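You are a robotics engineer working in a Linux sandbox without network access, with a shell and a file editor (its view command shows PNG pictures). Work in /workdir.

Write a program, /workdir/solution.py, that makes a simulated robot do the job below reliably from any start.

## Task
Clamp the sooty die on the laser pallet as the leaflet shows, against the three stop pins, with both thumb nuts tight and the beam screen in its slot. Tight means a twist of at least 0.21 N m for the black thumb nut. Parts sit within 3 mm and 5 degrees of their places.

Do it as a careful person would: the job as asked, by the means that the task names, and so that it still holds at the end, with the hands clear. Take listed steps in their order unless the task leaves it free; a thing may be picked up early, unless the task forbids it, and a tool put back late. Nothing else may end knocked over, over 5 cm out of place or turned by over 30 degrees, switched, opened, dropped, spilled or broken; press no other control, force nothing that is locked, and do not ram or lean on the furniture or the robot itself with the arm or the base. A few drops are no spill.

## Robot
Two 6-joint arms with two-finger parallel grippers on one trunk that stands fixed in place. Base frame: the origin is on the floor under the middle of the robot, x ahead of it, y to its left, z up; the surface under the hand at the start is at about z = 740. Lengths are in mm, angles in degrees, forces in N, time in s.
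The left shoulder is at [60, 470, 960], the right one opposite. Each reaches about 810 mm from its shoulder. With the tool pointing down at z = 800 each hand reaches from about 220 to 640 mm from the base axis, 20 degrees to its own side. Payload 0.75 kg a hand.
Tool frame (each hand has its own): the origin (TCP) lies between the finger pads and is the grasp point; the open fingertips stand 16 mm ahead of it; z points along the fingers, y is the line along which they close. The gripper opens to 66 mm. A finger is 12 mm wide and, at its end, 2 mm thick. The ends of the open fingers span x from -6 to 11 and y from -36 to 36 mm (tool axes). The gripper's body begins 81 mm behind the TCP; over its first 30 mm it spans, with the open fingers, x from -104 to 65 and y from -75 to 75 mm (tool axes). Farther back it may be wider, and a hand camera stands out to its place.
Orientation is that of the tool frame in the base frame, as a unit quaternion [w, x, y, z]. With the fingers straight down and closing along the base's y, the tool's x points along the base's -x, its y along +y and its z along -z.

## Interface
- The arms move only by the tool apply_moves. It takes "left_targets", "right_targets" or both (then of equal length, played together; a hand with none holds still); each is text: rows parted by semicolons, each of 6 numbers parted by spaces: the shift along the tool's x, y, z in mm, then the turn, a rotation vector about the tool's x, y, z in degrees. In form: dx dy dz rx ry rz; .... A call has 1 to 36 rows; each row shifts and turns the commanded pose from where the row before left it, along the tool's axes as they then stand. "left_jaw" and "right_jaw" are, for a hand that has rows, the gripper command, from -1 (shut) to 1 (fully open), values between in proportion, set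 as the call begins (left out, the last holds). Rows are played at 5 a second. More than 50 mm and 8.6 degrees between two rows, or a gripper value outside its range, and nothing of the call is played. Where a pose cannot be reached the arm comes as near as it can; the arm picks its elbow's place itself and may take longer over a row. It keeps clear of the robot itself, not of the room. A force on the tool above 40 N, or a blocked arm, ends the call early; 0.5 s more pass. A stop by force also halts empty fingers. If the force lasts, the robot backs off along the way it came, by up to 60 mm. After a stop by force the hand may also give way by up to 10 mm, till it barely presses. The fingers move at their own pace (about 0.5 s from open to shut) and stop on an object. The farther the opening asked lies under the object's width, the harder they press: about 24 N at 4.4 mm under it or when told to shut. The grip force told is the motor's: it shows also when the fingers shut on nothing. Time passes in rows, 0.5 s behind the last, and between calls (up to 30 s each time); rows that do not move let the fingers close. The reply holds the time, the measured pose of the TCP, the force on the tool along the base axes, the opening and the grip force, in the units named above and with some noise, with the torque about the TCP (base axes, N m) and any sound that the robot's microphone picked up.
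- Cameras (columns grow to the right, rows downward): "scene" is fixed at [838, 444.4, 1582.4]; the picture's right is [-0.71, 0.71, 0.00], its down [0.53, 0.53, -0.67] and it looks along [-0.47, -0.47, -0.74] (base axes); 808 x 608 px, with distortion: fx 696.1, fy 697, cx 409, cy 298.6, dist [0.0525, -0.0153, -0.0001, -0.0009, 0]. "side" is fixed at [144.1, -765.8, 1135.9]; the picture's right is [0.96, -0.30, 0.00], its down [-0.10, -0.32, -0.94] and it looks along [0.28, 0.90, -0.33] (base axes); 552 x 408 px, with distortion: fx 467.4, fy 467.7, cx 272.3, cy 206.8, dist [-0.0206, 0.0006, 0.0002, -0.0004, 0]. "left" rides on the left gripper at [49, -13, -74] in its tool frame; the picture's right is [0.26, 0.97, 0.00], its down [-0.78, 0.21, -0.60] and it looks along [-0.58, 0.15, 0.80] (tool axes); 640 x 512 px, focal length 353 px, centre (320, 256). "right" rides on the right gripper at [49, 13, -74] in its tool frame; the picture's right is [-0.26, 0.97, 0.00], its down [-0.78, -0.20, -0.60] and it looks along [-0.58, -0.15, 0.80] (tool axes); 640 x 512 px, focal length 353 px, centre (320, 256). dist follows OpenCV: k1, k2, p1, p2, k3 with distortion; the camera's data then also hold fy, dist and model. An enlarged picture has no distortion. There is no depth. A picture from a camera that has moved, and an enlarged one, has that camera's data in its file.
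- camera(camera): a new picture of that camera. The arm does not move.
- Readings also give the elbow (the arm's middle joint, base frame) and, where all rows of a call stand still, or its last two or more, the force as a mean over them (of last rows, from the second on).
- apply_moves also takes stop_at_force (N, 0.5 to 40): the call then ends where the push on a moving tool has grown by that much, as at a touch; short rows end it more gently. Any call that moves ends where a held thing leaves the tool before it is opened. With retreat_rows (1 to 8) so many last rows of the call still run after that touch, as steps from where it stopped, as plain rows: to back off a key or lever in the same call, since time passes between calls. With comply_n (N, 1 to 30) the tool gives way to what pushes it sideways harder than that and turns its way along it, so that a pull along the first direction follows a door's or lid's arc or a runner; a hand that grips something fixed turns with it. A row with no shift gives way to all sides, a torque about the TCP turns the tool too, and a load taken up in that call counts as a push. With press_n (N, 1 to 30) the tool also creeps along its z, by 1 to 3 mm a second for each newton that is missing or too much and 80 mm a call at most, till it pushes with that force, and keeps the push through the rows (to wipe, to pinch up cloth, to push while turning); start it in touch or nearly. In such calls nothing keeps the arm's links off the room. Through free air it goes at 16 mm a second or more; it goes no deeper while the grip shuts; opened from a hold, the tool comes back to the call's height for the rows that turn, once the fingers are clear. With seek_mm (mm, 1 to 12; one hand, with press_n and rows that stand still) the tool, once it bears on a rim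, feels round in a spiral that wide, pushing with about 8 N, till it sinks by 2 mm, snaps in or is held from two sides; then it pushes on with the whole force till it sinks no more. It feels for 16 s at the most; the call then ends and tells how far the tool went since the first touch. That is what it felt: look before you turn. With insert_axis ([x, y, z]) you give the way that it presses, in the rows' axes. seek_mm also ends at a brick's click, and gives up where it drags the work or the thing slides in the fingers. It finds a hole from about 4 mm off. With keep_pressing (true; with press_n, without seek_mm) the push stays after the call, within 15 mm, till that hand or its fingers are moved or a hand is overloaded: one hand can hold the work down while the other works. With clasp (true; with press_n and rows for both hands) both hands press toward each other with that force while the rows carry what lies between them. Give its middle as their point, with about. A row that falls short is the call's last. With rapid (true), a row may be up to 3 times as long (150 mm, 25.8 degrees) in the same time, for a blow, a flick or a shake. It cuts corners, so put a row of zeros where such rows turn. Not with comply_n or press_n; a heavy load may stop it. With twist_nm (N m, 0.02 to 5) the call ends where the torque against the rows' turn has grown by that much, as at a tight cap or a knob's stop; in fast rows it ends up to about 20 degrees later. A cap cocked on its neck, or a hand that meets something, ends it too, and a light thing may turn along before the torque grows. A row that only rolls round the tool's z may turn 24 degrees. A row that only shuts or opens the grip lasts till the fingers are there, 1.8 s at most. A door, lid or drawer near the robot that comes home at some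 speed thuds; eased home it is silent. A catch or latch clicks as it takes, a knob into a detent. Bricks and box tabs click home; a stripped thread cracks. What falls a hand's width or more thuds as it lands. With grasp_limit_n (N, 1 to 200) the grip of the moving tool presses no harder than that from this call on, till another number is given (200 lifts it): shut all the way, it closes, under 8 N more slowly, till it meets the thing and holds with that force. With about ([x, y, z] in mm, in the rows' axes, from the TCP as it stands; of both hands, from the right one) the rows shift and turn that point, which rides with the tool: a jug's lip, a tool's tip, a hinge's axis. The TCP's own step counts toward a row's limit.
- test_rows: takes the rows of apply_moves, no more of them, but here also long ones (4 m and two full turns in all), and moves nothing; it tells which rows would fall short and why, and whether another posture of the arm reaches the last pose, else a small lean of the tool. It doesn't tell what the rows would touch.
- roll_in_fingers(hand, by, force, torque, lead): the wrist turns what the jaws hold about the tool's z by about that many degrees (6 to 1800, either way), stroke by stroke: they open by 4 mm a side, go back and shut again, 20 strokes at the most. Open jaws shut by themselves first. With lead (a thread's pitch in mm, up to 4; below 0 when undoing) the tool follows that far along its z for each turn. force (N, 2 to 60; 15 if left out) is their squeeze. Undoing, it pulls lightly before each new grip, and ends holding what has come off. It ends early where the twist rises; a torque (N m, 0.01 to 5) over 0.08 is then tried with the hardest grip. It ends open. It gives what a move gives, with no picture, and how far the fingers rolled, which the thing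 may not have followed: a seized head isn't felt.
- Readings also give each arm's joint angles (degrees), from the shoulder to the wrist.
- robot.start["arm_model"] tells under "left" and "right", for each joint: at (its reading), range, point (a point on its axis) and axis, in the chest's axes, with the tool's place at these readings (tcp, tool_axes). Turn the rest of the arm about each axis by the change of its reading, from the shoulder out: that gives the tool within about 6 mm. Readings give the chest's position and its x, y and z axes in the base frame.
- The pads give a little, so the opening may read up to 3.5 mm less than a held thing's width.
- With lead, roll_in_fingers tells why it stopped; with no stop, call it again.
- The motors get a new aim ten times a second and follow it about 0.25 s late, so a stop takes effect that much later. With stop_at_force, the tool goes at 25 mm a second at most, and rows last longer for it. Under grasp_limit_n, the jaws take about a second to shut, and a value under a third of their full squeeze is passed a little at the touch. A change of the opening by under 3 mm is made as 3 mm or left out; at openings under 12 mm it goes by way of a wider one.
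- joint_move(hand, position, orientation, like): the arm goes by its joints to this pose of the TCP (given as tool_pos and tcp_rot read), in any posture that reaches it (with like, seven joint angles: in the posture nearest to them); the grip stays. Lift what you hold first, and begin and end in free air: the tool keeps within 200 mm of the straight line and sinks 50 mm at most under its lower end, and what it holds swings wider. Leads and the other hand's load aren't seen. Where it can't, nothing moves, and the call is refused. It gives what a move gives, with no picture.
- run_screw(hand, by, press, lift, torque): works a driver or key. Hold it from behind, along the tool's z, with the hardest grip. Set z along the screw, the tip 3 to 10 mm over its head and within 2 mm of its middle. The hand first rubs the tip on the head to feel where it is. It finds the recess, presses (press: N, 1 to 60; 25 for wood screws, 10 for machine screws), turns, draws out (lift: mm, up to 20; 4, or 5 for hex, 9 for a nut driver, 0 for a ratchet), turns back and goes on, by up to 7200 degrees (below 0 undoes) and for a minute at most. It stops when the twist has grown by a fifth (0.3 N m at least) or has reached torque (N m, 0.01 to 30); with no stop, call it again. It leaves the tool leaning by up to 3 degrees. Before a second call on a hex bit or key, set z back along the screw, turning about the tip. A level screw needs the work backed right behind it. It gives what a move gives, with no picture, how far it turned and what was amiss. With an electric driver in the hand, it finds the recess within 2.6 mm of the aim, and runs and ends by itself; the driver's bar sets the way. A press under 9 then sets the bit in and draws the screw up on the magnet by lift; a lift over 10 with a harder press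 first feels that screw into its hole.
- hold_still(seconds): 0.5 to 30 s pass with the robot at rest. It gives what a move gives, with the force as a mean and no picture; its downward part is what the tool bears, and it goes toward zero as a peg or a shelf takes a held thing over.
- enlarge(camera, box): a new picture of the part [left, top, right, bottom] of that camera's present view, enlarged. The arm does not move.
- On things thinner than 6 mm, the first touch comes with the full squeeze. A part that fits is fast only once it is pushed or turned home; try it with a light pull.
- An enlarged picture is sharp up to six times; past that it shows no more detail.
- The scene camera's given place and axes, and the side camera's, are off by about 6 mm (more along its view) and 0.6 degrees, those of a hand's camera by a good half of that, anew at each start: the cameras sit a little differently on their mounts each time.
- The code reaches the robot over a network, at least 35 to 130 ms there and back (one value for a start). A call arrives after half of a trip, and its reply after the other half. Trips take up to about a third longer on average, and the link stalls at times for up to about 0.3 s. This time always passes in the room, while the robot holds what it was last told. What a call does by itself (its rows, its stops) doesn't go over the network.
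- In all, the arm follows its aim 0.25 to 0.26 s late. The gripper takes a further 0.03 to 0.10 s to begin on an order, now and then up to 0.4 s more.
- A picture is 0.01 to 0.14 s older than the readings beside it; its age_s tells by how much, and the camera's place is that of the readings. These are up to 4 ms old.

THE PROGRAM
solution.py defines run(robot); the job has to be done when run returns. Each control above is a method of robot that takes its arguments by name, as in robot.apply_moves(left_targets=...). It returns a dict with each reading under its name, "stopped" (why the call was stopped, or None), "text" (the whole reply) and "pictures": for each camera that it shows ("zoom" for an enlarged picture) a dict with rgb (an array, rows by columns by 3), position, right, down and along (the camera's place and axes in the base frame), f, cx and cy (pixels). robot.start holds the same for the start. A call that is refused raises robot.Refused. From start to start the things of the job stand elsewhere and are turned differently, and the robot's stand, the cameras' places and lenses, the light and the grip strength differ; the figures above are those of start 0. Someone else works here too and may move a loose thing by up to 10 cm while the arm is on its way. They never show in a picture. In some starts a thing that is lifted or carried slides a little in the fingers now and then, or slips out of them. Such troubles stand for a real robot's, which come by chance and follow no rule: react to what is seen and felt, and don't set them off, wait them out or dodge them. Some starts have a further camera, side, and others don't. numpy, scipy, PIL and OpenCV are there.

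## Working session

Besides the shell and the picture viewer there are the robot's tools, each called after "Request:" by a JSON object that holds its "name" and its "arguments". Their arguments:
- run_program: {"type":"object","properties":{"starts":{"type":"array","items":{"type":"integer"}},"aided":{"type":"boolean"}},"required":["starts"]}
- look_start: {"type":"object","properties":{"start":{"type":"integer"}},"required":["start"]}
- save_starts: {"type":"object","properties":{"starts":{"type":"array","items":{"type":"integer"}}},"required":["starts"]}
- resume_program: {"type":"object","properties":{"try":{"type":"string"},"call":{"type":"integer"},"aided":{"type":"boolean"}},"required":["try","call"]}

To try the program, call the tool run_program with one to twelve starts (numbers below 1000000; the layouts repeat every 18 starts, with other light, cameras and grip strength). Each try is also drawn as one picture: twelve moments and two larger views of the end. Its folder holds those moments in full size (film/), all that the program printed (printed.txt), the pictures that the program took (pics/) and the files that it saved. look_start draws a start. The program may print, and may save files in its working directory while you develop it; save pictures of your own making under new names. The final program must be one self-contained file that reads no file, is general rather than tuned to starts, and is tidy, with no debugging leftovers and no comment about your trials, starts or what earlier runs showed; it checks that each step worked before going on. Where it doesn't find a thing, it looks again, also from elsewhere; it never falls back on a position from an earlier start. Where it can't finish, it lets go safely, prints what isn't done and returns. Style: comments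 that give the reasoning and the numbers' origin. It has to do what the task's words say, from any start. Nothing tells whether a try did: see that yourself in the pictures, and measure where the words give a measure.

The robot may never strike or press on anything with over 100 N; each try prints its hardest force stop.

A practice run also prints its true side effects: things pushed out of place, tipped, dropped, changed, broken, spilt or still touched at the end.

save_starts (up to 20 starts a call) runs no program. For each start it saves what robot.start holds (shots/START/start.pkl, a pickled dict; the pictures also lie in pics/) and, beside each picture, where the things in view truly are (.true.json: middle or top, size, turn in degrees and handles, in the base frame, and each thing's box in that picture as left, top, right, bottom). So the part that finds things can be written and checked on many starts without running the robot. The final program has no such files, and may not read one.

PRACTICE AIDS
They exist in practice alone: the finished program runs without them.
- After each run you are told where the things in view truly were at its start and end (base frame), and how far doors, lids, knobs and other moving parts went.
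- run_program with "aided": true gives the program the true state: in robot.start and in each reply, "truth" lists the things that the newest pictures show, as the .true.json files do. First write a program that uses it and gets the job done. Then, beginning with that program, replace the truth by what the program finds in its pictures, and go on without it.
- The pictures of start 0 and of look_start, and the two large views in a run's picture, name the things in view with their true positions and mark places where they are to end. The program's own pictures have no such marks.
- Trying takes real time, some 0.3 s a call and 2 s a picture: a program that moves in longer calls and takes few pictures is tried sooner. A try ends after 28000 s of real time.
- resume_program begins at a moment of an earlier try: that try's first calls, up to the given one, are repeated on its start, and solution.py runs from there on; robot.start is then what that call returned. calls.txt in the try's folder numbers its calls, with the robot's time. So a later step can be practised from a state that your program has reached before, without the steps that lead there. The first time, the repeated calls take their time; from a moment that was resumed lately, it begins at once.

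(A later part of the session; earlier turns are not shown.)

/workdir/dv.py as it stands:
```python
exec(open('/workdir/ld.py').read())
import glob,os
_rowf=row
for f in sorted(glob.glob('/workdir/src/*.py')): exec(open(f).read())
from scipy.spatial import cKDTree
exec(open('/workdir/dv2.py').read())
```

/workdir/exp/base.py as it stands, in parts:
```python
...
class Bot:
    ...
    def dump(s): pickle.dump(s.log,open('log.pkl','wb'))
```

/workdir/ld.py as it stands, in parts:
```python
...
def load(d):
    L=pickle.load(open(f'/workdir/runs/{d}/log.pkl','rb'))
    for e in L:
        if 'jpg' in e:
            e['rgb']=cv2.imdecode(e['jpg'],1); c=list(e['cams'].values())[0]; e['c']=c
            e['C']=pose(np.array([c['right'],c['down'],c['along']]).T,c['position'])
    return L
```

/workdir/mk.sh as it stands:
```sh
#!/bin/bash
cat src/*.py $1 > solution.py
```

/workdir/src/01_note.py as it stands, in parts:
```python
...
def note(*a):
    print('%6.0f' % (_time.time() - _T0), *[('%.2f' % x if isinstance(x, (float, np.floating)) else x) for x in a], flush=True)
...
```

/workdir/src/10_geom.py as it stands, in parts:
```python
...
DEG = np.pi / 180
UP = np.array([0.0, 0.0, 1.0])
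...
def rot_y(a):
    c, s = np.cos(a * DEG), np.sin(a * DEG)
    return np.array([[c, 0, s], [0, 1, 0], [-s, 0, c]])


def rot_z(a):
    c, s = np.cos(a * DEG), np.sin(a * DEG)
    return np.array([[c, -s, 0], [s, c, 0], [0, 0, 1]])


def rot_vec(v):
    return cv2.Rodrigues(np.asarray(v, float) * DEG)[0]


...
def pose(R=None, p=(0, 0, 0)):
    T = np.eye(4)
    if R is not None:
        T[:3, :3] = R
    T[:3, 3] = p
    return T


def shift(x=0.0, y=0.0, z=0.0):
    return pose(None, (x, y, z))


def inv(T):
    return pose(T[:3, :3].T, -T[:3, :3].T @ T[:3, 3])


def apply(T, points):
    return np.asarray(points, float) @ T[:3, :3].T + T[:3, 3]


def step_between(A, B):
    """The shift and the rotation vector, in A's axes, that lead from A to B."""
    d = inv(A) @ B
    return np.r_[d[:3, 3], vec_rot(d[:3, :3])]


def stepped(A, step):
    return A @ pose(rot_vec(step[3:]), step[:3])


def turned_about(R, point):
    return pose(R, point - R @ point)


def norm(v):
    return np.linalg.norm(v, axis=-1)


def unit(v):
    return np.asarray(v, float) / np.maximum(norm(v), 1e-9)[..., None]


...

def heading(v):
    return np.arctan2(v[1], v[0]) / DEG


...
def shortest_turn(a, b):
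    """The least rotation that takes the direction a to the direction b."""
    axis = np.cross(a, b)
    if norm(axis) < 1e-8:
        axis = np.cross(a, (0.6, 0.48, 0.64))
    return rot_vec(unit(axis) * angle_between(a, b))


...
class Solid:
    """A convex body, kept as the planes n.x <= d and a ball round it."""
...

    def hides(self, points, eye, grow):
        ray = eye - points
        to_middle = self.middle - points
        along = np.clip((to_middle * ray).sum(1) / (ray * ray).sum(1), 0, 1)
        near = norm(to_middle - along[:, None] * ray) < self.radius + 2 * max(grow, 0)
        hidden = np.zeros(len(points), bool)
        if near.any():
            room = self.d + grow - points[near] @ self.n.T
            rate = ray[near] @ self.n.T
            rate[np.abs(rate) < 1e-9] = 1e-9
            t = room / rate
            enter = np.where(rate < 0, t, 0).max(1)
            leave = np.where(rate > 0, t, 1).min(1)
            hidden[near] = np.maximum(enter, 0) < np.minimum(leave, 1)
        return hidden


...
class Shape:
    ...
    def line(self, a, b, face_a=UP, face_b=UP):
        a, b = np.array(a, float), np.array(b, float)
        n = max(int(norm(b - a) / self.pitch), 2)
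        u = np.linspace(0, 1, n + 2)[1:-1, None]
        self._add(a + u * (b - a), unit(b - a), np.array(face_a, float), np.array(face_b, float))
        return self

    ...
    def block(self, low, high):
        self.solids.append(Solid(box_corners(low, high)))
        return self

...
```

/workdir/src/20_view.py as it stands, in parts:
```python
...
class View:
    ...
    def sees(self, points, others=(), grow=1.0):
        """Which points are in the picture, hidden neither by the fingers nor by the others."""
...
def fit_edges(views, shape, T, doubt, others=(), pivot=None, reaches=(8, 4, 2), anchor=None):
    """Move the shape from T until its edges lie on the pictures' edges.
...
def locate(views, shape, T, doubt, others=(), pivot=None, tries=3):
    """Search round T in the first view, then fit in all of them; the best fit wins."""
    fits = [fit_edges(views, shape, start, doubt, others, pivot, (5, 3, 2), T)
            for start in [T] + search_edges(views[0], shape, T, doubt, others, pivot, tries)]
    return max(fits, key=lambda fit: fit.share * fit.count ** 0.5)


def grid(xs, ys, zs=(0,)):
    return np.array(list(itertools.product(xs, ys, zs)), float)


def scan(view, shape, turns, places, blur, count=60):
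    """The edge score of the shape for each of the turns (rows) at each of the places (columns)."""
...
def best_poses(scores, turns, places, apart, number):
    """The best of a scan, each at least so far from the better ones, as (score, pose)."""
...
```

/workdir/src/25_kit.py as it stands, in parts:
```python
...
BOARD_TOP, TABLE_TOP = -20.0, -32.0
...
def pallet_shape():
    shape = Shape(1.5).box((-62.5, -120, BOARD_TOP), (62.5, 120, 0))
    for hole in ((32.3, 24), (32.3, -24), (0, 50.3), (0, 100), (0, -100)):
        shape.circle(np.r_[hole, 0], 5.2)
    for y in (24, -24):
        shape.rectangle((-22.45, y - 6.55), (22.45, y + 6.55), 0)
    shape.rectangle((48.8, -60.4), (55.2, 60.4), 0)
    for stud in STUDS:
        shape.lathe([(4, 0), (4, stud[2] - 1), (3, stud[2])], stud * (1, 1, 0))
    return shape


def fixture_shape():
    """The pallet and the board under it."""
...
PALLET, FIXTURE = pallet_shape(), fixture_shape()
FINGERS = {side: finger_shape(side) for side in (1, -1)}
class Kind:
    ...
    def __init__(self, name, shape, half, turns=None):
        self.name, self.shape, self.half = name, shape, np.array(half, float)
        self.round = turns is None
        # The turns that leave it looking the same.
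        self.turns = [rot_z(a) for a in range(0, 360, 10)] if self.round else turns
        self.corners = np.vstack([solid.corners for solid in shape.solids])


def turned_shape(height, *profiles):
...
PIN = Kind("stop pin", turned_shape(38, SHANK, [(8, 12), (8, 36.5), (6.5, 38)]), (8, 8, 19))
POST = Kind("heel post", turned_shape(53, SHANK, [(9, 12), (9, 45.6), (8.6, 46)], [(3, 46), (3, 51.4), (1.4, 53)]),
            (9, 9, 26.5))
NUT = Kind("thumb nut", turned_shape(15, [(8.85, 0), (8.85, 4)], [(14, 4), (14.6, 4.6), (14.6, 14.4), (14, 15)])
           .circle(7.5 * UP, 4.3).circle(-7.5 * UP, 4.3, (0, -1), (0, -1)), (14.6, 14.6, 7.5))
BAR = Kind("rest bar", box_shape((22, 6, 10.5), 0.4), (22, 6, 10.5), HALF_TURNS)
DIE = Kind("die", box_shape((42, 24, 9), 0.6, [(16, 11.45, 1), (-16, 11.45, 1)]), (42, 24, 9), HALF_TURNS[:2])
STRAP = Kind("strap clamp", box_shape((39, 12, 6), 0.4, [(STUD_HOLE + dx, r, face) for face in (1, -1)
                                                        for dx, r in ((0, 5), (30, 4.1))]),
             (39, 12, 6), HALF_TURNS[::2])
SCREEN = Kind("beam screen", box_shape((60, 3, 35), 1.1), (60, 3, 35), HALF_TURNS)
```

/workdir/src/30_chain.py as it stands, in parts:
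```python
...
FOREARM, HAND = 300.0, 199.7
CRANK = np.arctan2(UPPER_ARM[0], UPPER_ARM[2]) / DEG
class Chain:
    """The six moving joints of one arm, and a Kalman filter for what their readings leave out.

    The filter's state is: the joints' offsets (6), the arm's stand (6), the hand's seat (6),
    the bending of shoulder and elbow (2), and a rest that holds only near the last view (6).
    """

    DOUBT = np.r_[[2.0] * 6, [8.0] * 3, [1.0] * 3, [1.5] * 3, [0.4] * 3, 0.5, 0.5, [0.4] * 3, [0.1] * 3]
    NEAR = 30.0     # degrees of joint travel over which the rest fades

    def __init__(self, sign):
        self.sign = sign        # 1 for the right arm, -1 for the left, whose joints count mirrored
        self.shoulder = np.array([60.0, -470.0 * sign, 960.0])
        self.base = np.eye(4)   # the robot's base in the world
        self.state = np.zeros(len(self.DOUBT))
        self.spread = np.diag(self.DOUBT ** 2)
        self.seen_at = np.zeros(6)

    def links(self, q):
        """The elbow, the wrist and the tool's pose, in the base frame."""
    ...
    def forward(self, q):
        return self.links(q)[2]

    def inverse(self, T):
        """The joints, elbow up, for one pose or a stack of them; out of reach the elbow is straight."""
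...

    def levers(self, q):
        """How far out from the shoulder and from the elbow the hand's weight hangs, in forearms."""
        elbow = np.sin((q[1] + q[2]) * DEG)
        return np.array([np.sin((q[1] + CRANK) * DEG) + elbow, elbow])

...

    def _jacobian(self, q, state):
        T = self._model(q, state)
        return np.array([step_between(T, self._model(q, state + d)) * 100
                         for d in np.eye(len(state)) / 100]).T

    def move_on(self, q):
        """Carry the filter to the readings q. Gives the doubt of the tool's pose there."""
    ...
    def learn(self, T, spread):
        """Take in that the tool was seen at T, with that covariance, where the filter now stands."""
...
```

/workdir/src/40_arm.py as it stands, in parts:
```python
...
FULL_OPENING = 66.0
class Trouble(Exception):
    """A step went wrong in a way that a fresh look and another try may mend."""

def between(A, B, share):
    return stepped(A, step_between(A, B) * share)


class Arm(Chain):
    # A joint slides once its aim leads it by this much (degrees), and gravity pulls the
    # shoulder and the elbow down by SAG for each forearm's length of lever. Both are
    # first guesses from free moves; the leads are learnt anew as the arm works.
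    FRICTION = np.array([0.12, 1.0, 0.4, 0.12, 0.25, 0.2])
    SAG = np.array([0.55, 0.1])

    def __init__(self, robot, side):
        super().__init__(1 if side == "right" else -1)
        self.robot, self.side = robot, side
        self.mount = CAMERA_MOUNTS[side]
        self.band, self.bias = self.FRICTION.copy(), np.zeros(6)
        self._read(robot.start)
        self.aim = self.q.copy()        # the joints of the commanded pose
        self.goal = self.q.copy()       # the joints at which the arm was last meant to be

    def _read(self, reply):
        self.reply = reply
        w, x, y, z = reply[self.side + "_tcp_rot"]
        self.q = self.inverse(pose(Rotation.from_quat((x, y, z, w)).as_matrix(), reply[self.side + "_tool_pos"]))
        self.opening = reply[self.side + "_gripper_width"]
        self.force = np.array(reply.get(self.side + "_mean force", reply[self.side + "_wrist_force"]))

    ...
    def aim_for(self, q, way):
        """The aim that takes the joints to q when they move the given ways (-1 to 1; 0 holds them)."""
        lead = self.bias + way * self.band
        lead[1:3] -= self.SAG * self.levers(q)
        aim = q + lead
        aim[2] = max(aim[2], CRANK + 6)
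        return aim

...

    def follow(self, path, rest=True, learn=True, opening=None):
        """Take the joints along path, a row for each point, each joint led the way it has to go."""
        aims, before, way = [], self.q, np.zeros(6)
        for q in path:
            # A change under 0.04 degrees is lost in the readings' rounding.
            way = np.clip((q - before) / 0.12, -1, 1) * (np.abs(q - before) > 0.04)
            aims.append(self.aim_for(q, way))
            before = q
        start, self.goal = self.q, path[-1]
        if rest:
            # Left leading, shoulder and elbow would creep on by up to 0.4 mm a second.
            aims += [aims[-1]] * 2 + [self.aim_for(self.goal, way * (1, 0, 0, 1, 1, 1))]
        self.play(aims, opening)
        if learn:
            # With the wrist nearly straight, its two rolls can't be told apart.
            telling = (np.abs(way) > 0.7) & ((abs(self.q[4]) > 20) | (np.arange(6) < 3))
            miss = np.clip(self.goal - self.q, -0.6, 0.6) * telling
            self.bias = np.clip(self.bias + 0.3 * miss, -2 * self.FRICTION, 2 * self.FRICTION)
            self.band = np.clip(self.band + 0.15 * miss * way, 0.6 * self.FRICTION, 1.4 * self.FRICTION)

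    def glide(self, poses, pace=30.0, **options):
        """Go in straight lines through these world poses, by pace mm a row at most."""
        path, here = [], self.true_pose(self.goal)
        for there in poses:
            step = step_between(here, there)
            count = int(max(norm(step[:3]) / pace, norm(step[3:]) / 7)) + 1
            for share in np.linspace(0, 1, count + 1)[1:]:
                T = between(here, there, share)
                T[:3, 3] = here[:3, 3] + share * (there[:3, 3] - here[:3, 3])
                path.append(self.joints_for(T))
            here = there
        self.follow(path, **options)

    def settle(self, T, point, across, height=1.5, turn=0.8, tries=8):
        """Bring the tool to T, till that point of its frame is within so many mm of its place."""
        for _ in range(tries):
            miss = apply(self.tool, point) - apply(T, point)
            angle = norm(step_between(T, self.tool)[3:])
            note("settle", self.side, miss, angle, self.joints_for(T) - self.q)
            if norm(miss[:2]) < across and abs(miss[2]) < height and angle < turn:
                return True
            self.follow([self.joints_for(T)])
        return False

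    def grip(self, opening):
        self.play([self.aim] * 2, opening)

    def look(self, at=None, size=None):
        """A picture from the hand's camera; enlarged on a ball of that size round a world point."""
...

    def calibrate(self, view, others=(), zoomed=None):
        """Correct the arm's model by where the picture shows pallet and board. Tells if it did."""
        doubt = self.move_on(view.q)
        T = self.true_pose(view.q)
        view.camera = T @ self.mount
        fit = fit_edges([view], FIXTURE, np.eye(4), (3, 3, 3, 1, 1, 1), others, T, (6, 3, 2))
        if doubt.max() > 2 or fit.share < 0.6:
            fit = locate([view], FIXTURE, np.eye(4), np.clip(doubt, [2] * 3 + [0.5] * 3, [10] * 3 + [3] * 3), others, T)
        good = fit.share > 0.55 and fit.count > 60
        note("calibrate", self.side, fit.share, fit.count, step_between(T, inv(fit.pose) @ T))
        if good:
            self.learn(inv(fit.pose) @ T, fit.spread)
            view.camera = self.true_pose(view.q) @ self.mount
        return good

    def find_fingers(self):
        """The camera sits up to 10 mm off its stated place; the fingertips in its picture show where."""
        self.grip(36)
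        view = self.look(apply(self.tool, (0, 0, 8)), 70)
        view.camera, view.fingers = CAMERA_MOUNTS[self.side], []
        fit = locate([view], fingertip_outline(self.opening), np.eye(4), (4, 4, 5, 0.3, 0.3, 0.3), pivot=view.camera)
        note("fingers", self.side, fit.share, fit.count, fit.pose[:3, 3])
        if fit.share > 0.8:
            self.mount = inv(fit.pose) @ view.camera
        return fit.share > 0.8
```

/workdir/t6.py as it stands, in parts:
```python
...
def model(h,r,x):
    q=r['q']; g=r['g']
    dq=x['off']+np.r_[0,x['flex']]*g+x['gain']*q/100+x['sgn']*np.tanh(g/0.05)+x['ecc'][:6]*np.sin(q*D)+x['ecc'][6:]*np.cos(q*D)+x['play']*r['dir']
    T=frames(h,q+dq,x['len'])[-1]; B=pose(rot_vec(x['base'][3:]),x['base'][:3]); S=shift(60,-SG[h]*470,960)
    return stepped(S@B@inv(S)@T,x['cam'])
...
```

View /workdir/pics/m.png

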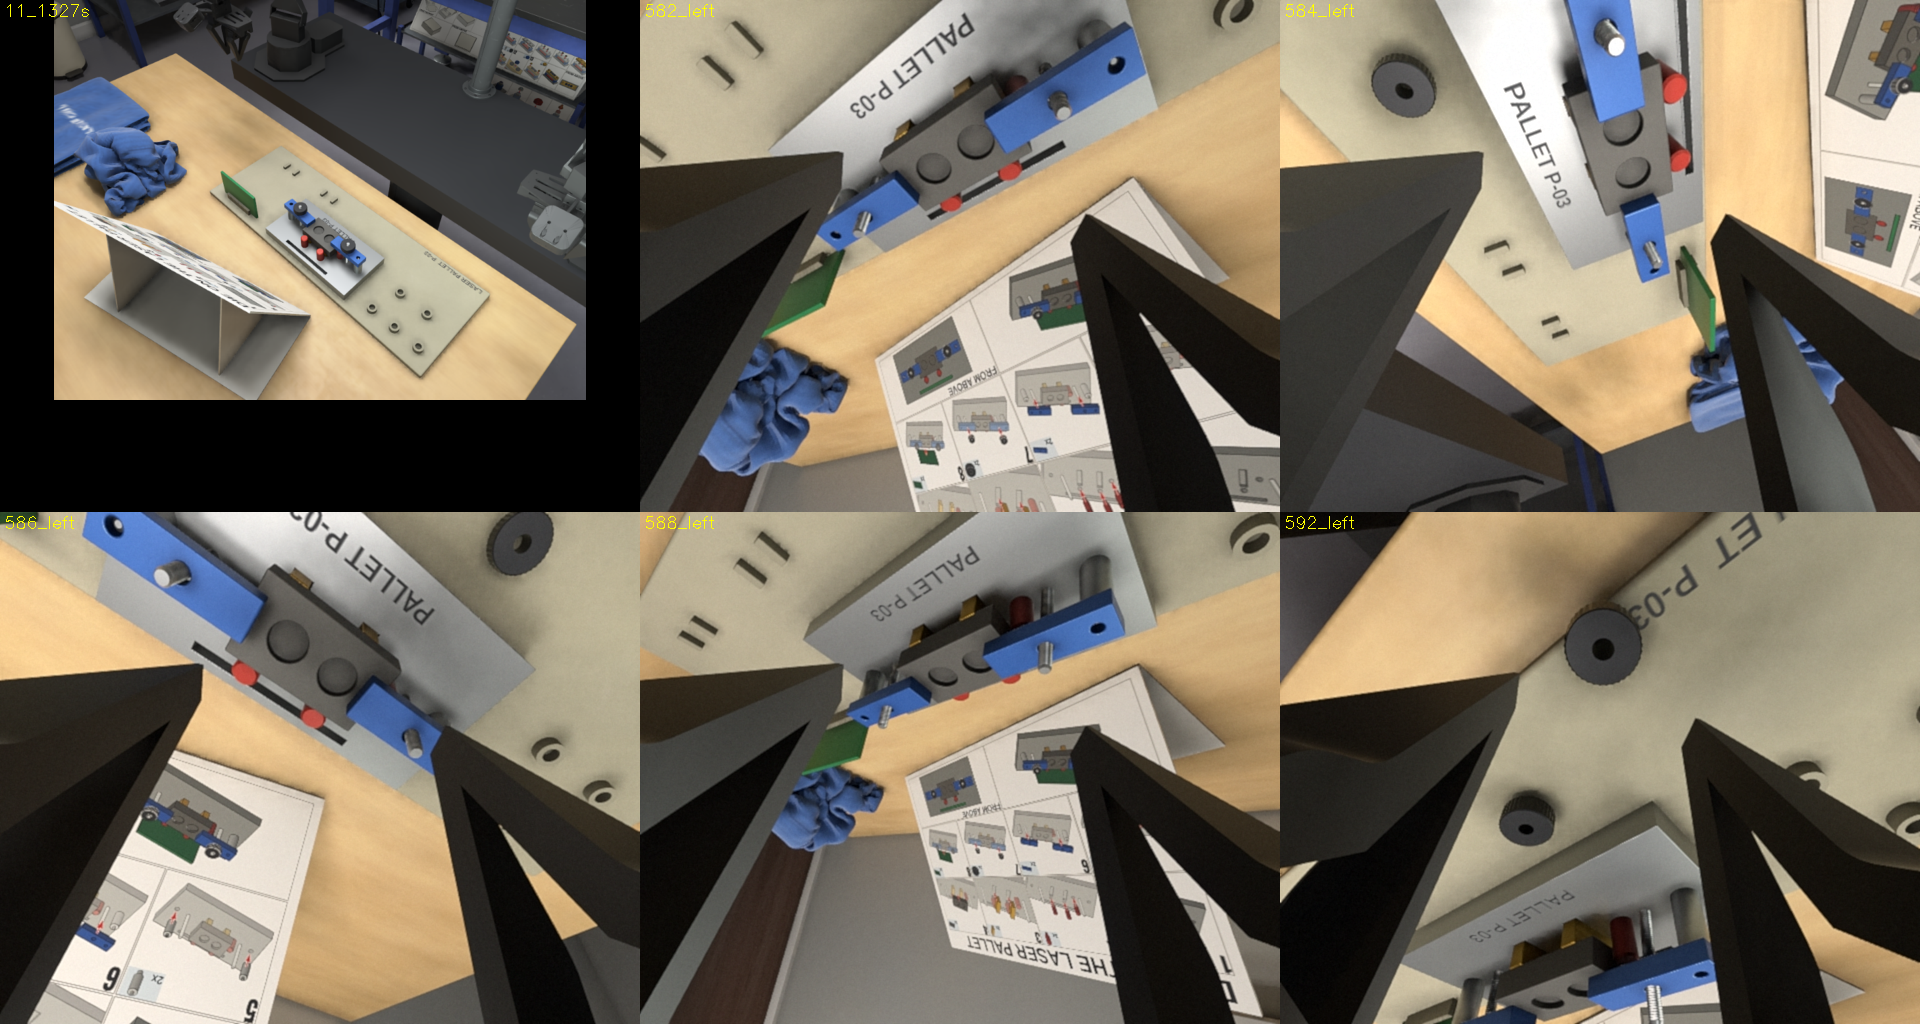

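```bash
cd /workdir; python - <<'E'
import re
s=open('src/30_chain.py').read()
a=s.index('    DOUBT = '); b=s.index('    NEAR =')
s=s[:a]+'''    DOUBT = np.r_[[2.0] * 6, 90, 90, 20, 0.7, 0.7, 8, [1.5] * 3, [0.4] * 3, 0.5, 0.5, [0.4] * 3, [0.1] * 3]
'''+s[b:]
s=s.replace("self.base = np.eye(4)   # the robot's base in the world","self.base = shift(-470, -40, -772)      # first guess: the pallet lies amid the hands' reach")
a=s.index('    def levers'); b=s.index('    def _jacobian')
s=s[:a]+'''    def bending(self, q):
        """How far out from the shoulder and from the elbow the hand's weight hangs, in forearms."""
        levers = np.zeros(np.shape(q))
        levers[..., 2] = np.sin((q[..., 1] + q[..., 2]) * DEG)
        levers[..., 1] = np.sin((q[..., 1] + CRANK) * DEG) + levers[..., 2]
        return levers

    def _fading(self, q):
        return np.exp(-norm(q - self.seen_at) / self.NEAR)

    def _offsets(self, q, state):
        return state[:6] + np.r_[0, state[18:20], 0, 0, 0] * self.bending(q)

    def stand(self, state=None):
        """The base frame's pose in the world, as this arm's shoulder gives it."""
        state = self.state if state is None else state
        return self.base @ shift(*state[6:9]) @ turned_about(rot_vec(state[9:12]), self.shoulder)

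    def _model(self, q, state):
        return stepped(self.stand(state) @ self.forward(q + self._offsets(q, state)), state[12:18] + state[20:])

    def true_pose(self, q):
        """The tool's pose in the world at these readings."""
        return self._model(q, self.state * np.r_[np.ones(20), np.full(6, self._fading(q))])

    def joints_for(self, T):
        """The readings at which the tool truly is at the world pose T, or at each of a stack."""
        q, rest = self.seen_at, 0
        for _ in range(3 if T.ndim == 2 else 1):
            hand = stepped(np.eye(4), self.state[12:18] + rest * self.state[20:])
            bent = self.inverse(inv(self.stand()) @ T @ inv(hand))
            q = bent - self._offsets(bent - self._offsets(bent, self.state), self.state)
            rest = self._fading(q)
        return q

'''+s[b:]
s=s.replace("the bending of shoulder and elbow (2), and a rest that holds only near the last view (6).","the bending of shoulder and elbow (2), and a rest that holds only near the last view (6).\n    The task puts the joints' errors at 2 to 6 degrees in all; the stand is at first unknown.")
open('src/30_chain.py','w').write(s)

s=open('src/40_arm.py').read()
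s=s.replace("SAG = np.array([0.55, 0.1])","SAG = np.array([0, 0.8, 0.4, 0, 0, 0])\n    STIFFNESS = np.array([4500.0, 3000.0])      # N mm a degree, of shoulder and elbow")
s=s.replace("""        lead = self.bias + way * self.band
        lead[1:3] -= self.SAG * self.levers(q)
        aim = q + lead
""","""        aim = q + self.bias + way * self.band - self.SAG * self.bending(q)
        elbow, _, T = self.links(q)
        aim[1:3] -= self.load * norm(T[:2, 3] - np.array([self.shoulder, elbow])[:, :2]) / self.STIFFNESS
""")
s=s.replace("""        self._read(robot.start)
""","""        self.load = 0.0                 # N that the hand carries
        self.aim_known = False
        self._read(robot.start)
""")
s=s.replace("""                self.goal = self.q.copy()
                self.aim = self.aim_for(self.q, 0)
""","""                # After a stop the robot commands the pose that it measures.
                self.aim, self.goal, self.aim_known = self.q.copy(), self.q.copy(), False
""")
s=s.replace('''    def follow(self''','''    def reset_aim(self):
        """Rows only add to the commanded pose; a joint move, in free air, sets it outright."""
        T = self.forward(self.aim)
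        x, y, z, w = Rotation.from_matrix(T[:3, :3]).as_quat().tolist()
        try:
            self._read(self.robot.joint_move(hand=self.side, position=T[:3, 3].tolist(), orientation=[w, x, y, z]))
            self.aim_known = True
        except self.robot.Refused:
            pass

    def follow(self''')
a=s.index('    def glide'); b=s.index('    def settle')
s=s[:a]+'''    def line(self, here, there, pace):
        """The joints along a straight line between two world poses, pace mm apart at most."""
        step, path = step_between(here, there), []
        for share in np.linspace(0, 1, int(max(norm(step[:3]) / pace, norm(step[3:]) / 7)) + 2)[1:]:
            T = stepped(here, step * share)
            path.append(self.joints_for(T))
        return path

    def glide(self, T, pace=30.0, **options):
        self.follow(self.line(self.true_pose(self.goal), T, pace), **options)

'''+s[b:]
a=s.index('def between'); b=s.index('class Arm')
s=s[:a]+s[b:]
open('src/40_arm.py','w').write(s)

s=open('src/25_kit.py').read()
s=s.replace('''    return shape


def finger_shape''','''    for y in (-95, -228):       # the ribs on which the straps lie
        shape.block((-125, y - 20, BOARD_TOP), (-103, y + 20, -12.3))
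    return shape


def finger_shape''')
open('src/25_kit.py','w').write(s)
s=open('src/10_geom.py').read()
s=s.replace('''def apply(T, points):
    return np.asarray(points, float) @ T[:3, :3].T + T[:3, 3]
''','''def apply(T, points):
    """The points moved by the pose T; with a stack of poses, by each of them."""
    if T.ndim > 2:
        return points @ np.swapaxes(T[..., :3, :3], -1, -2) + T[..., None, :3, 3]
    return np.asarray(points, float) @ T[:3, :3].T + T[:3, 3]
''')
s=s.replace('''def heading(v):''','''def pointing_down(azimuth, tilt=0.0, roll=0.0):
    """A tool that leans out towards azimuth by tilt; at roll 0 its camera looks that way too."""
    return rot_z(azimuth) @ rot_y(-tilt) @ rot_z(roll) @ rot_y(180)


def heading(v):''')
s=s.replace('''    def hides(self, points, eye, grow):
        ray = eye''','''    def skin(self, spacing):
        """The corners, and points about that far apart all over the faces."""
        points = []
        for triangle in self.corners[ConvexHull(self.corners).simplices]:
            n = int(2 * norm(triangle - np.roll(triangle, 1, 0)).max() / spacing) + 1
            points.append(np.array([(i, j, n - i - j) for i in range(n + 1) for j in range(n + 1 - i)]) @ triangle / n)
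        points = np.vstack(points)
        return np.vstack([self.corners, points[np.unique(np.rint(points / spacing), axis=0, return_index=True)[1]]])

    def hides(self, points, eye, grow):
        ray = eye''',1)
open('src/10_geom.py','w').write(s)
E
cat > src/35_site.py <<'E'
# ---------------------------------------------------------------------------
# What stands where, and how much room that leaves a hand.
# ---------------------------------------------------------------------------

def leaflet_shape():
    """The leaflet on its easel: 420 wide, leaning back by 30 degrees. Origin: amid its lower edge."""
    shape = Shape()
    shape.solids.append(Solid([(x, y, z) for x, z in ((-2, 0), (151, 266), (195, 0)) for y in (-212, 212)]))
    return shape


LEAFLET = leaflet_shape()
# Till the leaflet is found, it is taken to stand anywhere from 25 mm behind the board on.
UNSEEN_LEAFLET = [(LEAFLET, shift(100, y, TABLE_TOP)) for y in (-200, 200)]
# Other work (clothes) lies on the table past the board's right end.
CLUTTER = Shape().block((30, -650, TABLE_TOP), (450, -400, 110))
# The robot's own platform, in its base frame.
PLATFORM = Shape().block((-200, -640, 700), (190, 640, 835))
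# The gripper behind the fingers, in the tool's frame: rail, body and wrist, and the two cameras.
GRIPPER = (Shape().block((-15, -76, -98), (28, 76, -72)).block((-35, -40, -240), (30, 40, -72))
           .block((25, -35, -125), (65, 35, -72)).block((-112, -27, -138), (-35, 27, -98)))
GRIPPER_SKIN = np.vstack([solid.skin(18) for solid in GRIPPER.solids])
FINGER_SKIN = np.vstack([solid.skin(spacing) for solid, spacing in zip(FINGERS[1].solids, (5, 8, 10))])
FINGER_SKIN[FINGER_SKIN[:, 2] > 15.9, 2] = 17.5     # the tips touch 1.5 mm sooner than they show


def finger_points(opening):
    return np.vstack([(FINGER_SKIN + (0, opening / 2, 0)) * (1, side, 1) for side in (1, -1)])


class Heights:
    """The height of the highest thing over each square millimetre, also widened by each of MARGINS.

    A hand that is over this map is free of everything, and so is its way straight up.
    """

    MARGINS = (1, 3, 5, 9, 20)
    CORNER, CELLS = np.array([-450, -650]), np.array([900, 1350])

    def __init__(self, things):
        z = np.full(self.CELLS, TABLE_TOP, np.float32)
        for shape, T in things:
            for solid in shape.solids:
                self._add(z, solid, T)
        self.maps = {0: z}
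        for last, margin in zip((0,) + self.MARGINS, self.MARGINS):
            kind = cv2.MORPH_ELLIPSE if margin < 10 else cv2.MORPH_RECT
            self.maps[margin] = cv2.dilate(self.maps[last], cv2.getStructuringElement(kind, (2 * (margin - last) + 1,) * 2))

    def _cells(self, points):
        return np.clip(np.rint(points[..., :2] - self.CORNER).astype(int), 0, self.CELLS - 1)

    def _add(self, z, solid, T):
        cells = self._cells(apply(T, solid.corners))
        (i0, j0), (i1, j1) = cells.min(0), cells.max(0) + 1
        x, y = np.ogrid[i0:i1, j0:j1]
        top, bottom = np.inf, -np.inf
        for n, d in zip(solid.n @ T[:3, :3].T, solid.d):
            room = d + n @ T[:3, 3] + 0.5 * norm(n[:2]) - n[0] * (x + self.CORNER[0]) - n[1] * (y + self.CORNER[1])
            if n[2] > -1e-6:
                top = np.minimum(top, room / max(n[2], 1e-6))
            else:
                bottom = np.maximum(bottom, room / n[2])
        z[i0:i1, j0:j1] = np.maximum(z[i0:i1, j0:j1], np.where(top >= bottom, top, TABLE_TOP))

    def level(self, points, margin=0):
        cells = self._cells(np.asarray(points, float))
        return self.maps[margin][cells[..., 0], cells[..., 1]]

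    def gap(self, points, margin):
        """How high the lowest of each set of points is over all that lies within margin of it."""
        return (points[..., 2] - self.level(points, margin)).min(-1)


class Part:
    def __init__(self, kind, T):
        self.kind, self.pose = kind, T
        self.holder = None      # the hand that has it
        self.seat = None        # the seat that it was seen in


class Site:
    def __init__(self):
        self.parts, self.hands = [], []
        self.leaflet = UNSEEN_LEAFLET

    def loose(self, without=None):
        """The parts as (shape, pose)."""
        return [(part.kind.shape, part.holder.tool @ part.holder.hold if part.holder else part.pose)
                for part in self.parts if part is not without]

    def covers(self, hand, without=None):
        """What may hide something from this hand's camera, apart from pallet and board."""
        return self.loose(without) + [thing for other in self.hands if other is not hand for thing in other.body()]

    def heights(self, hand, without=None):
        """All that this hand can run into."""
        left, right = (apply(h.stand(), h.shoulder) for h in self.hands)
        base = pose(rot_z(heading(left - right) - 90), (left + right) / 2) @ shift(-60, 0, -960)
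        return Heights(self.covers(hand, without) + self.leaflet
                       + [(FIXTURE, np.eye(4)), (CLUTTER, np.eye(4)), (PLATFORM, base)])
E
cat > src/45_hand.py <<'E'
# ---------------------------------------------------------------------------
# Getting about: what a pose costs an arm, ways over things, places to look from.
# ---------------------------------------------------------------------------

# Readings within which poses are planned: the joints' ranges less what the aims lead by. The
# elbow stays well bent and the wrist off straight, where small moves take large joint travel.
LOWEST = np.array([-100, -60, 34, -110, 12, -168])
HIGHEST = np.array([170, 67, 150, 110, 120, 168])
# Where the hand's camera sees a thing best: amid the half of its picture that the fingers leave free.
SIGHT = unit((0, -0.38, 1))


def strain(q):
    """0 well inside the joints' ranges, up to 3 for each joint near an end, infinite outside."""
    spare = np.minimum(q - LOWEST, HIGHEST - q) / (10, 6, 14, 15, 12, 15)
    return np.where(spare < 0, np.inf, 3 * np.clip(1 - spare, 0, 1) ** 2).sum(-1)


class Hand(Arm):
    def __init__(self, robot, side, site):
        super().__init__(robot, side)
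        self.site = site
        self.part, self.hold = None, None       # what it holds, and that part's pose in the tool's frame
        self.parked = False

    def body(self):
        """Fingers, gripper and forearm as (shape, world pose)."""
        elbow, wrist, _ = self.links(self.q + self._offsets(self.q, self.state))
        forearm = Shape().block((-45, -45, 0), (45, 45, FOREARM))
        return ([(shape, self.tool @ shift(y=side * self.opening / 2)) for side, shape in FINGERS.items()]
                + [(GRIPPER, self.tool), (forearm, self.stand() @ pose(shortest_turn(UP, wrist - elbow), elbow))])

    def outward(self, point):
        return heading(point - apply(self.stand(), self.shoulder))

    def cloud(self):
        """Points all over the hand and what it holds, in the tool's frame."""
        held = [apply(self.hold, self.part.kind.skin)] if self.part else []
        return np.vstack([GRIPPER_SKIN, finger_points(self.opening)[::3], finger_points(FULL_OPENING)[::3], *held])

    def travel(self, T, opening=None):
        """Straight up, across by the joints 20 mm clear of everything, and straight down to T."""
        heights, cloud, start = self.site.heights(self, self.part), self.cloud(), self.true_pose(self.goal)
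        for level in range(0, 330, 25):
            ends = [shift(z=max(level - apply(E, cloud)[:, 2].min(), 0)) @ E for E in (start, T)]
            first, last = (self.joints_for(E) for E in ends)
            count = int(max(np.abs(last - first).max() / 6, norm(step_between(*ends)[:3]) / 40)) + 1
            # Short first and last steps keep the arm, which trails its aim, from cutting the corners.
            swing = [first + (last - first) * k / count for k in (0, 0.3, *range(1, count), count - 0.3, count)]
            if heights.gap(apply(np.array([self.true_pose(q) for q in swing]), cloud), 20).min() > 20:
                break
        else:
            raise Trouble(f"the {self.side} hand finds no free way")
        self.parked = False
        self.follow(self.line(start, ends[0], 25)[:-1] + swing + self.line(ends[1], T, 20), opening=opening)

    def park(self):
        """Wait high up on its own side, out of the other hand's way."""
        if not self.parked:
            q = self.inverse(pose(pointing_down(0), (290, -430 * self.sign, 1010)))
            self.travel(self.true_pose(q))
            if not self.aim_known:
                self.reset_aim()
            self.parked = True

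    def look_from(self, point, distance=250, tilt=15, roll=0, facing=None):
        """Go where the camera sees the point, as near to the wished distance and angles as there is room.

        facing is the heading in which to look; left out, it is outward from the shoulder.
        """
        facing = self.outward(point) if facing is None else facing
        poses, costs = [], []
        for farther, lean, turn, swing in itertools.product(
                (0, 40, 80, 130), (-15, 0, 15, 30, 45), (-60, -30, 0, 30, 60), (-60, -30, 0, 30, 60)):
            R = pointing_down(facing + swing, lean, roll + turn)
            poses.append(pose(R, point - R @ apply(self.mount, SIGHT * (distance + farther))))
            costs.append(farther / 30 + abs(lean - tilt) / 12 + abs(turn) / 25 + abs(swing) / 20)
        poses = np.array(poses)
        costs = costs + strain(self.joints_for(poses))
        costs[self.site.heights(self, self.part).gap(apply(poses, self.cloud()), 20) < 30] = np.inf
        if np.isinf(costs.min()):
            raise Trouble(f"the {self.side} hand finds no place to look from")
        self.travel(poses[costs.argmin()])

    def take_view(self, target=FIXTURE):
        """A picture, and by it a new correction of the arm's model."""
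        view = self.look()
        view.calibrated = self.calibrate(view, target, self.site.covers(self))
        return view

    def find_pallet(self):
        """Search a picture for the pallet, wherever it may be, and tie the arm's model to it."""
        view = self.look()
        turns = [rot_z(a) for a in range(-20, 21, 4)]
        places = grid(np.arange(-150, 151, 6), np.arange(-210, 211, 6), (-20, 0, 20))
        found = best_poses(scan(view, PALLET, turns, places, 3, 120), turns, places, 15, 5)
        fit = max((locate([view], FIXTURE, T, (8, 8, 14, 3, 3, 3), tries=2) for _, T in found),
                  key=lambda fit: fit.share * fit.count ** 0.5)
        note("pallet", self.side, fit.share, fit.count, step_between(np.eye(4), fit.pose))
        # The true pose has over 0.8 of its edge points on edges, false ones 0.6 at most.
        if fit.share < 0.7 or fit.count < 150:
            return False
        self.move_on(view.q)
        self.learn(inv(fit.pose) @ self.tool, np.diag([2.0] * 3 + [0.5] * 3) ** 2)
        return True

    def get_ready(self):
        """Learn where the camera, the pallet and the joints truly are. Gives the pictures taken."""
        fingers_seen = False
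        for y, roll in ((0, 0), (100, 30), (-100, -30), (0, 60), (0, -60)):
            self.look_from(np.array([0.0, y, 0.0]), 330, 5, roll)
            fingers_seen = fingers_seen or self.find_fingers()
            self.grip(FULL_OPENING)
            if fingers_seen and self.find_pallet():
                break
        else:
            raise Hopeless(f"the {self.side} hand's camera does not find the pallet")
        # Rolls and leans that differ widely tell the joints' offsets apart.
        views = []
        for distance, tilt, roll in ((280, 10, 0), (240, 20, -70), (240, 5, 70), (230, 35, 0)):
            self.look_from(np.zeros(3), distance, tilt, roll)
            views.append(self.take_view())
        return views
E
python - <<'E'
s=open('/workdir/src/40_arm.py').read()
s=s.replace('''class Arm(Chain):''','''class Hopeless(Exception):
    """The job cannot go on."""


class Arm(Chain):''')
a=s.index('    def calibrate'); b=s.index('    def find_fingers')
s=s[:a]+'''    def calibrate(self, view, target, others):
        """Correct the arm's model by where the picture shows the target. Tells if it could."""
        doubt = self.move_on(view.q)
        T = self.true_pose(view.q)
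        view.camera = T @ self.mount
        fit = fit_edges([view], target, np.eye(4), (3, 3, 3, 1, 1, 1), others, T, (6, 3, 2))
        if doubt.max() > 2 or fit.share < 0.6:
            fit = locate([view], target, np.eye(4), np.clip(doubt, [2] * 3 + [0.5] * 3, [12] * 3 + [3] * 3), others, T)
        good = fit.share > 0.55 and fit.count > 60
        note("calibrate", self.side, fit.share, fit.count, step_between(T, inv(fit.pose) @ T), doubt)
        if good:
            self.learn(inv(fit.pose) @ T, fit.spread)
            view.camera = self.true_pose(view.q) @ self.mount
        return good

'''+s[b:]
open('/workdir/src/40_arm.py','w').write(s)
s=open('/workdir/src/25_kit.py').read()
s=s.replace('''        self.corners = np.vstack([solid.corners for solid in shape.solids])
''','''        self.corners = np.vstack([solid.corners for solid in shape.solids])
        self.skin = np.vstack([solid.skin(15) for solid in shape.solids])
''')
open('/workdir/src/25_kit.py','w').write(s)
E
cat > exp/e8.py <<'E'
import pickle
LOG=[]
def keep(v,tag,**k):
    LOG.append(dict(jpg=cv2.imencode('.png',v.rgb)[1],f=v.f,centre=v.centre,camera=v.camera,fingers=[T for s,T in v.fingers],tag=tag,**k))
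def run(robot):
    site=Site(); site.hands=L,R=[Hand(robot,h,site) for h in ('left','right')]
    tr={}
    def truth(r):
        for t in r['truth']:
            if 'yaw' in t and not any(n==t['name'] and norm(np.array(c)-t['centre'])<5 for n,c in tr): tr[t['name'],tuple(t['centre'])]=t
    truth(robot.start); P=np.array([c for n,c in tr if n=='laser pallet'][0]); P[2]=772
    kinds={'stop pin':PIN,'rest bar':BAR,'heel post':POST,'sooty die':DIE,'strap clamp':STRAP,'black thumb nut':NUT,'beam screen':SCREEN}
    for h in (L,R): h.follow(list(np.linspace(h.q,h.inverse(pose(pointing_down(0),(290,-430*h.sign,1010))),12)[1:]),learn=False); h.reset_aim(); h.parked=True; note('reset',h.aim-h.q,h.aim_known)
    try:
      for h,pts in ((L,[(-130,60),(-60,200),(-50,330),(60,330),(70,200)]),(R,[(-100,-130),(-10,-250)])):
        if h is R: R.base=L.stand()
        for v in h.get_ready(): keep(v,'cal',side=h.side)
        note('state',h.state,'stand',inv(h.stand())[:3,3],P)
        for x,y in pts:
            h.look_from(np.array([x,y,-15.])); v=h.take_view(); keep(v,'wide',side=h.side,at=(x,y)); truth(robot.camera(camera=h.side)); note('q',h.q,h.goal-h.q)
            for (n,c),t in tr.items():
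                c=np.array(c)-P
                if n in kinds and v.sees(c)[0] and norm(c[:2]-(x,y))<110: keep(h.look(c,3.2*kinds[n].half.max()),'zoom',name=n,c=c)
        h.park()
    finally: pickle.dump(dict(log=LOG,truth=list(tr.values()),P=P),open('survey.pkl','wb'))
E
cat > t19.py <<'E'
exec(open('/workdir/dv.py').read())
import time,pickle
print(len(GRIPPER_SKIN),len(FINGER_SKIN))
class Rb: start=pickle.load(open('shots/0/start.pkl','rb'))
site=Site(); site.hands=L,R=[Hand(Rb,h,site) for h in ('left','right')]
t=time.time(); H=site.heights(L); print(time.time()-t)
cv2.imwrite('pics/m.png',np.clip((H.maps[3]+40)*1.2,0,255).astype(np.uint8))
L.state[:20]=np.random.normal(size=20); L.state[20:]=.3; L.seen_at=L.q+5
T=L.true_pose(L.q); print(L.joints_for(T)-L.q, L.joints_for(np.array([T,T]))-L.q)
def fake(path,**k): print(len(path),path[0],path[-1]); L.goal=path[-1]
L.follow=fake
for a in ((330,5,0),(280,10,0),(240,20,-70),(240,5,70),(230,35,0)):
    t=time.time(); L.look_from(np.zeros(3),*a); print(a,time.time()-t,L.true_pose(L.goal)[:3,3])
E
python t19.py
```

```text
432 284
0.18522143363952637
[-0.  0. -0.  0. -0. -0.] [[-0.12 -0.07  0.15  0.28 -0.1  -0.34]
 [-0.12 -0.07  0.15  0.28 -0.1  -0.34]]
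12 [51.5  14.68 78.49 -0.09 87.49 51.5 ] [45.95 14.67 82.24 -2.32 66.83  4.96]
(330, 5, 0) 0.3541905879974365 [-75.48  65.65 225.48]
6 [45.95 14.67 82.24 -2.32 66.83  4.96] [45.39 21.14 80.55 -2.21 61.99  4.51]
(280, 10, 0) 0.32056307792663574 [-55.68  49.75 182.41]
17 [45.39 21.14 80.55 -2.21 61.99  4.51] [ 42.72  27.33  76.92  -0.25  58.8  -69.02]
(240, 20, -70) 0.3379173278808594 [-24.51  43.45 149.53]
29 [ 42.72  27.33  76.92  -0.25  58.8  -69.02] [46.03 30.02 71.54 -2.15 63.19 75.13]
(240, 5, 70) 0.42328405380249023 [-39.54  20.66 151.19]
16 [46.03 30.02 71.54 -2.15 63.19 75.13] [ 45.05  17.1  103.98  -3.98  27.79   6.28]
(230, 35, 0) 0.39078283309936523 [-59.55  58.8  121.84]
```

View /workdir/pics/m.png

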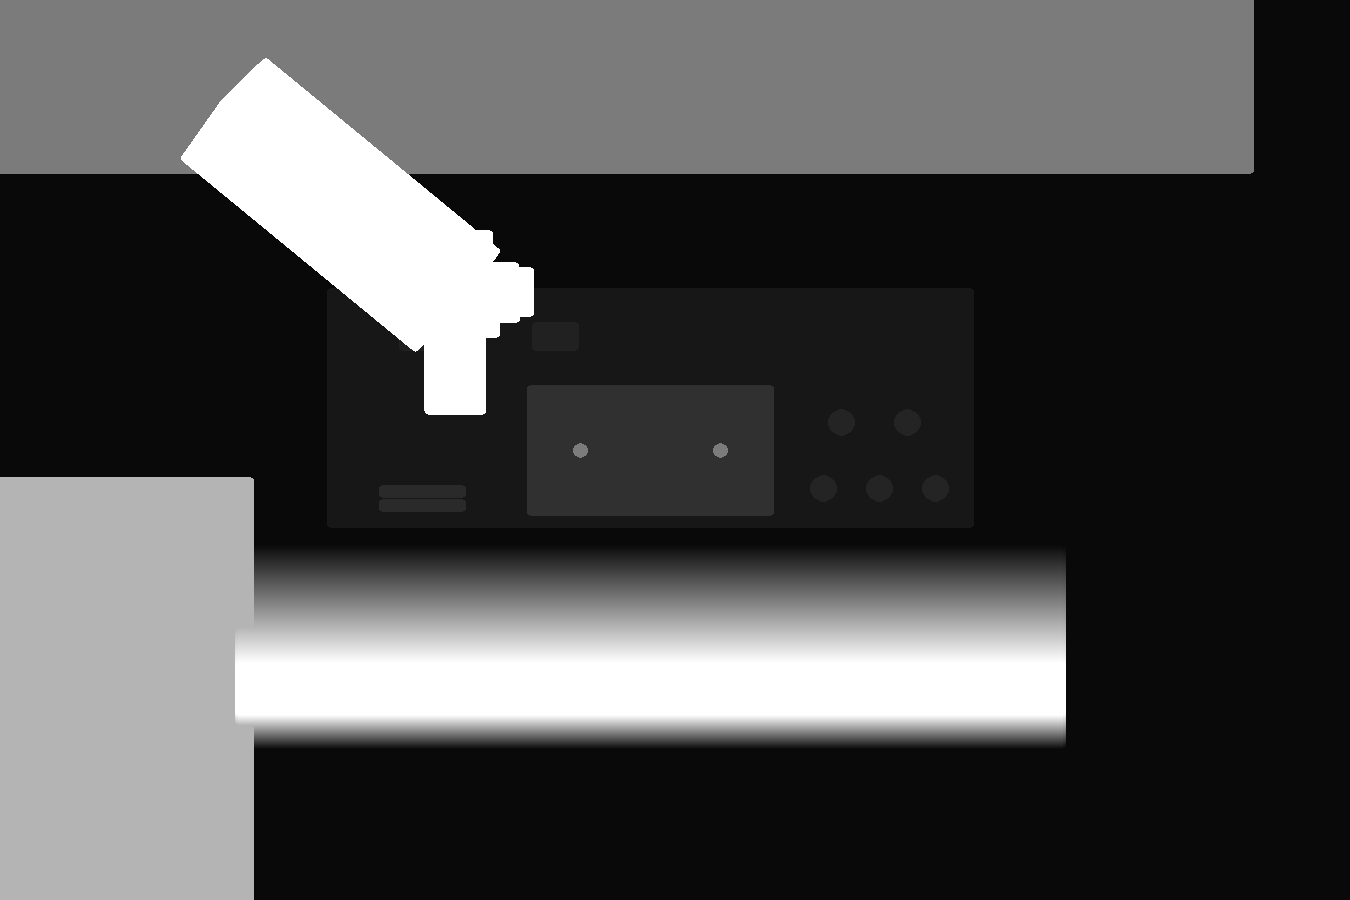

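```bash
cd /workdir; python - <<'E'
s=open('src/45_hand.py').read()
s=s.replace("for level in range(0, 330, 25):","for level in range(OVER_LOOSE_PARTS, 330, 25):")
s=s.replace("""        costs[self.site.heights(self, self.part).gap(apply(poses, self.cloud()), 20) < 30] = np.inf
""","""        points = apply(poses, self.cloud())
        too_low = points[..., 2].min(1) < OVER_LOOSE_PARTS + 20
        costs[too_low | (self.site.heights(self, self.part).gap(points, 20) < 30)] = np.inf
""")
s=s.replace("SIGHT = unit((0, -0.38, 1))\n","SIGHT = unit((0, -0.38, 1))\nOVER_LOOSE_PARTS = 60       # the screen in its rails reaches up to 50, a standing post to 33\n")
open('src/45_hand.py','w').write(s)
E
./mk.sh exp/e8.py
```

```text
(no output)
```

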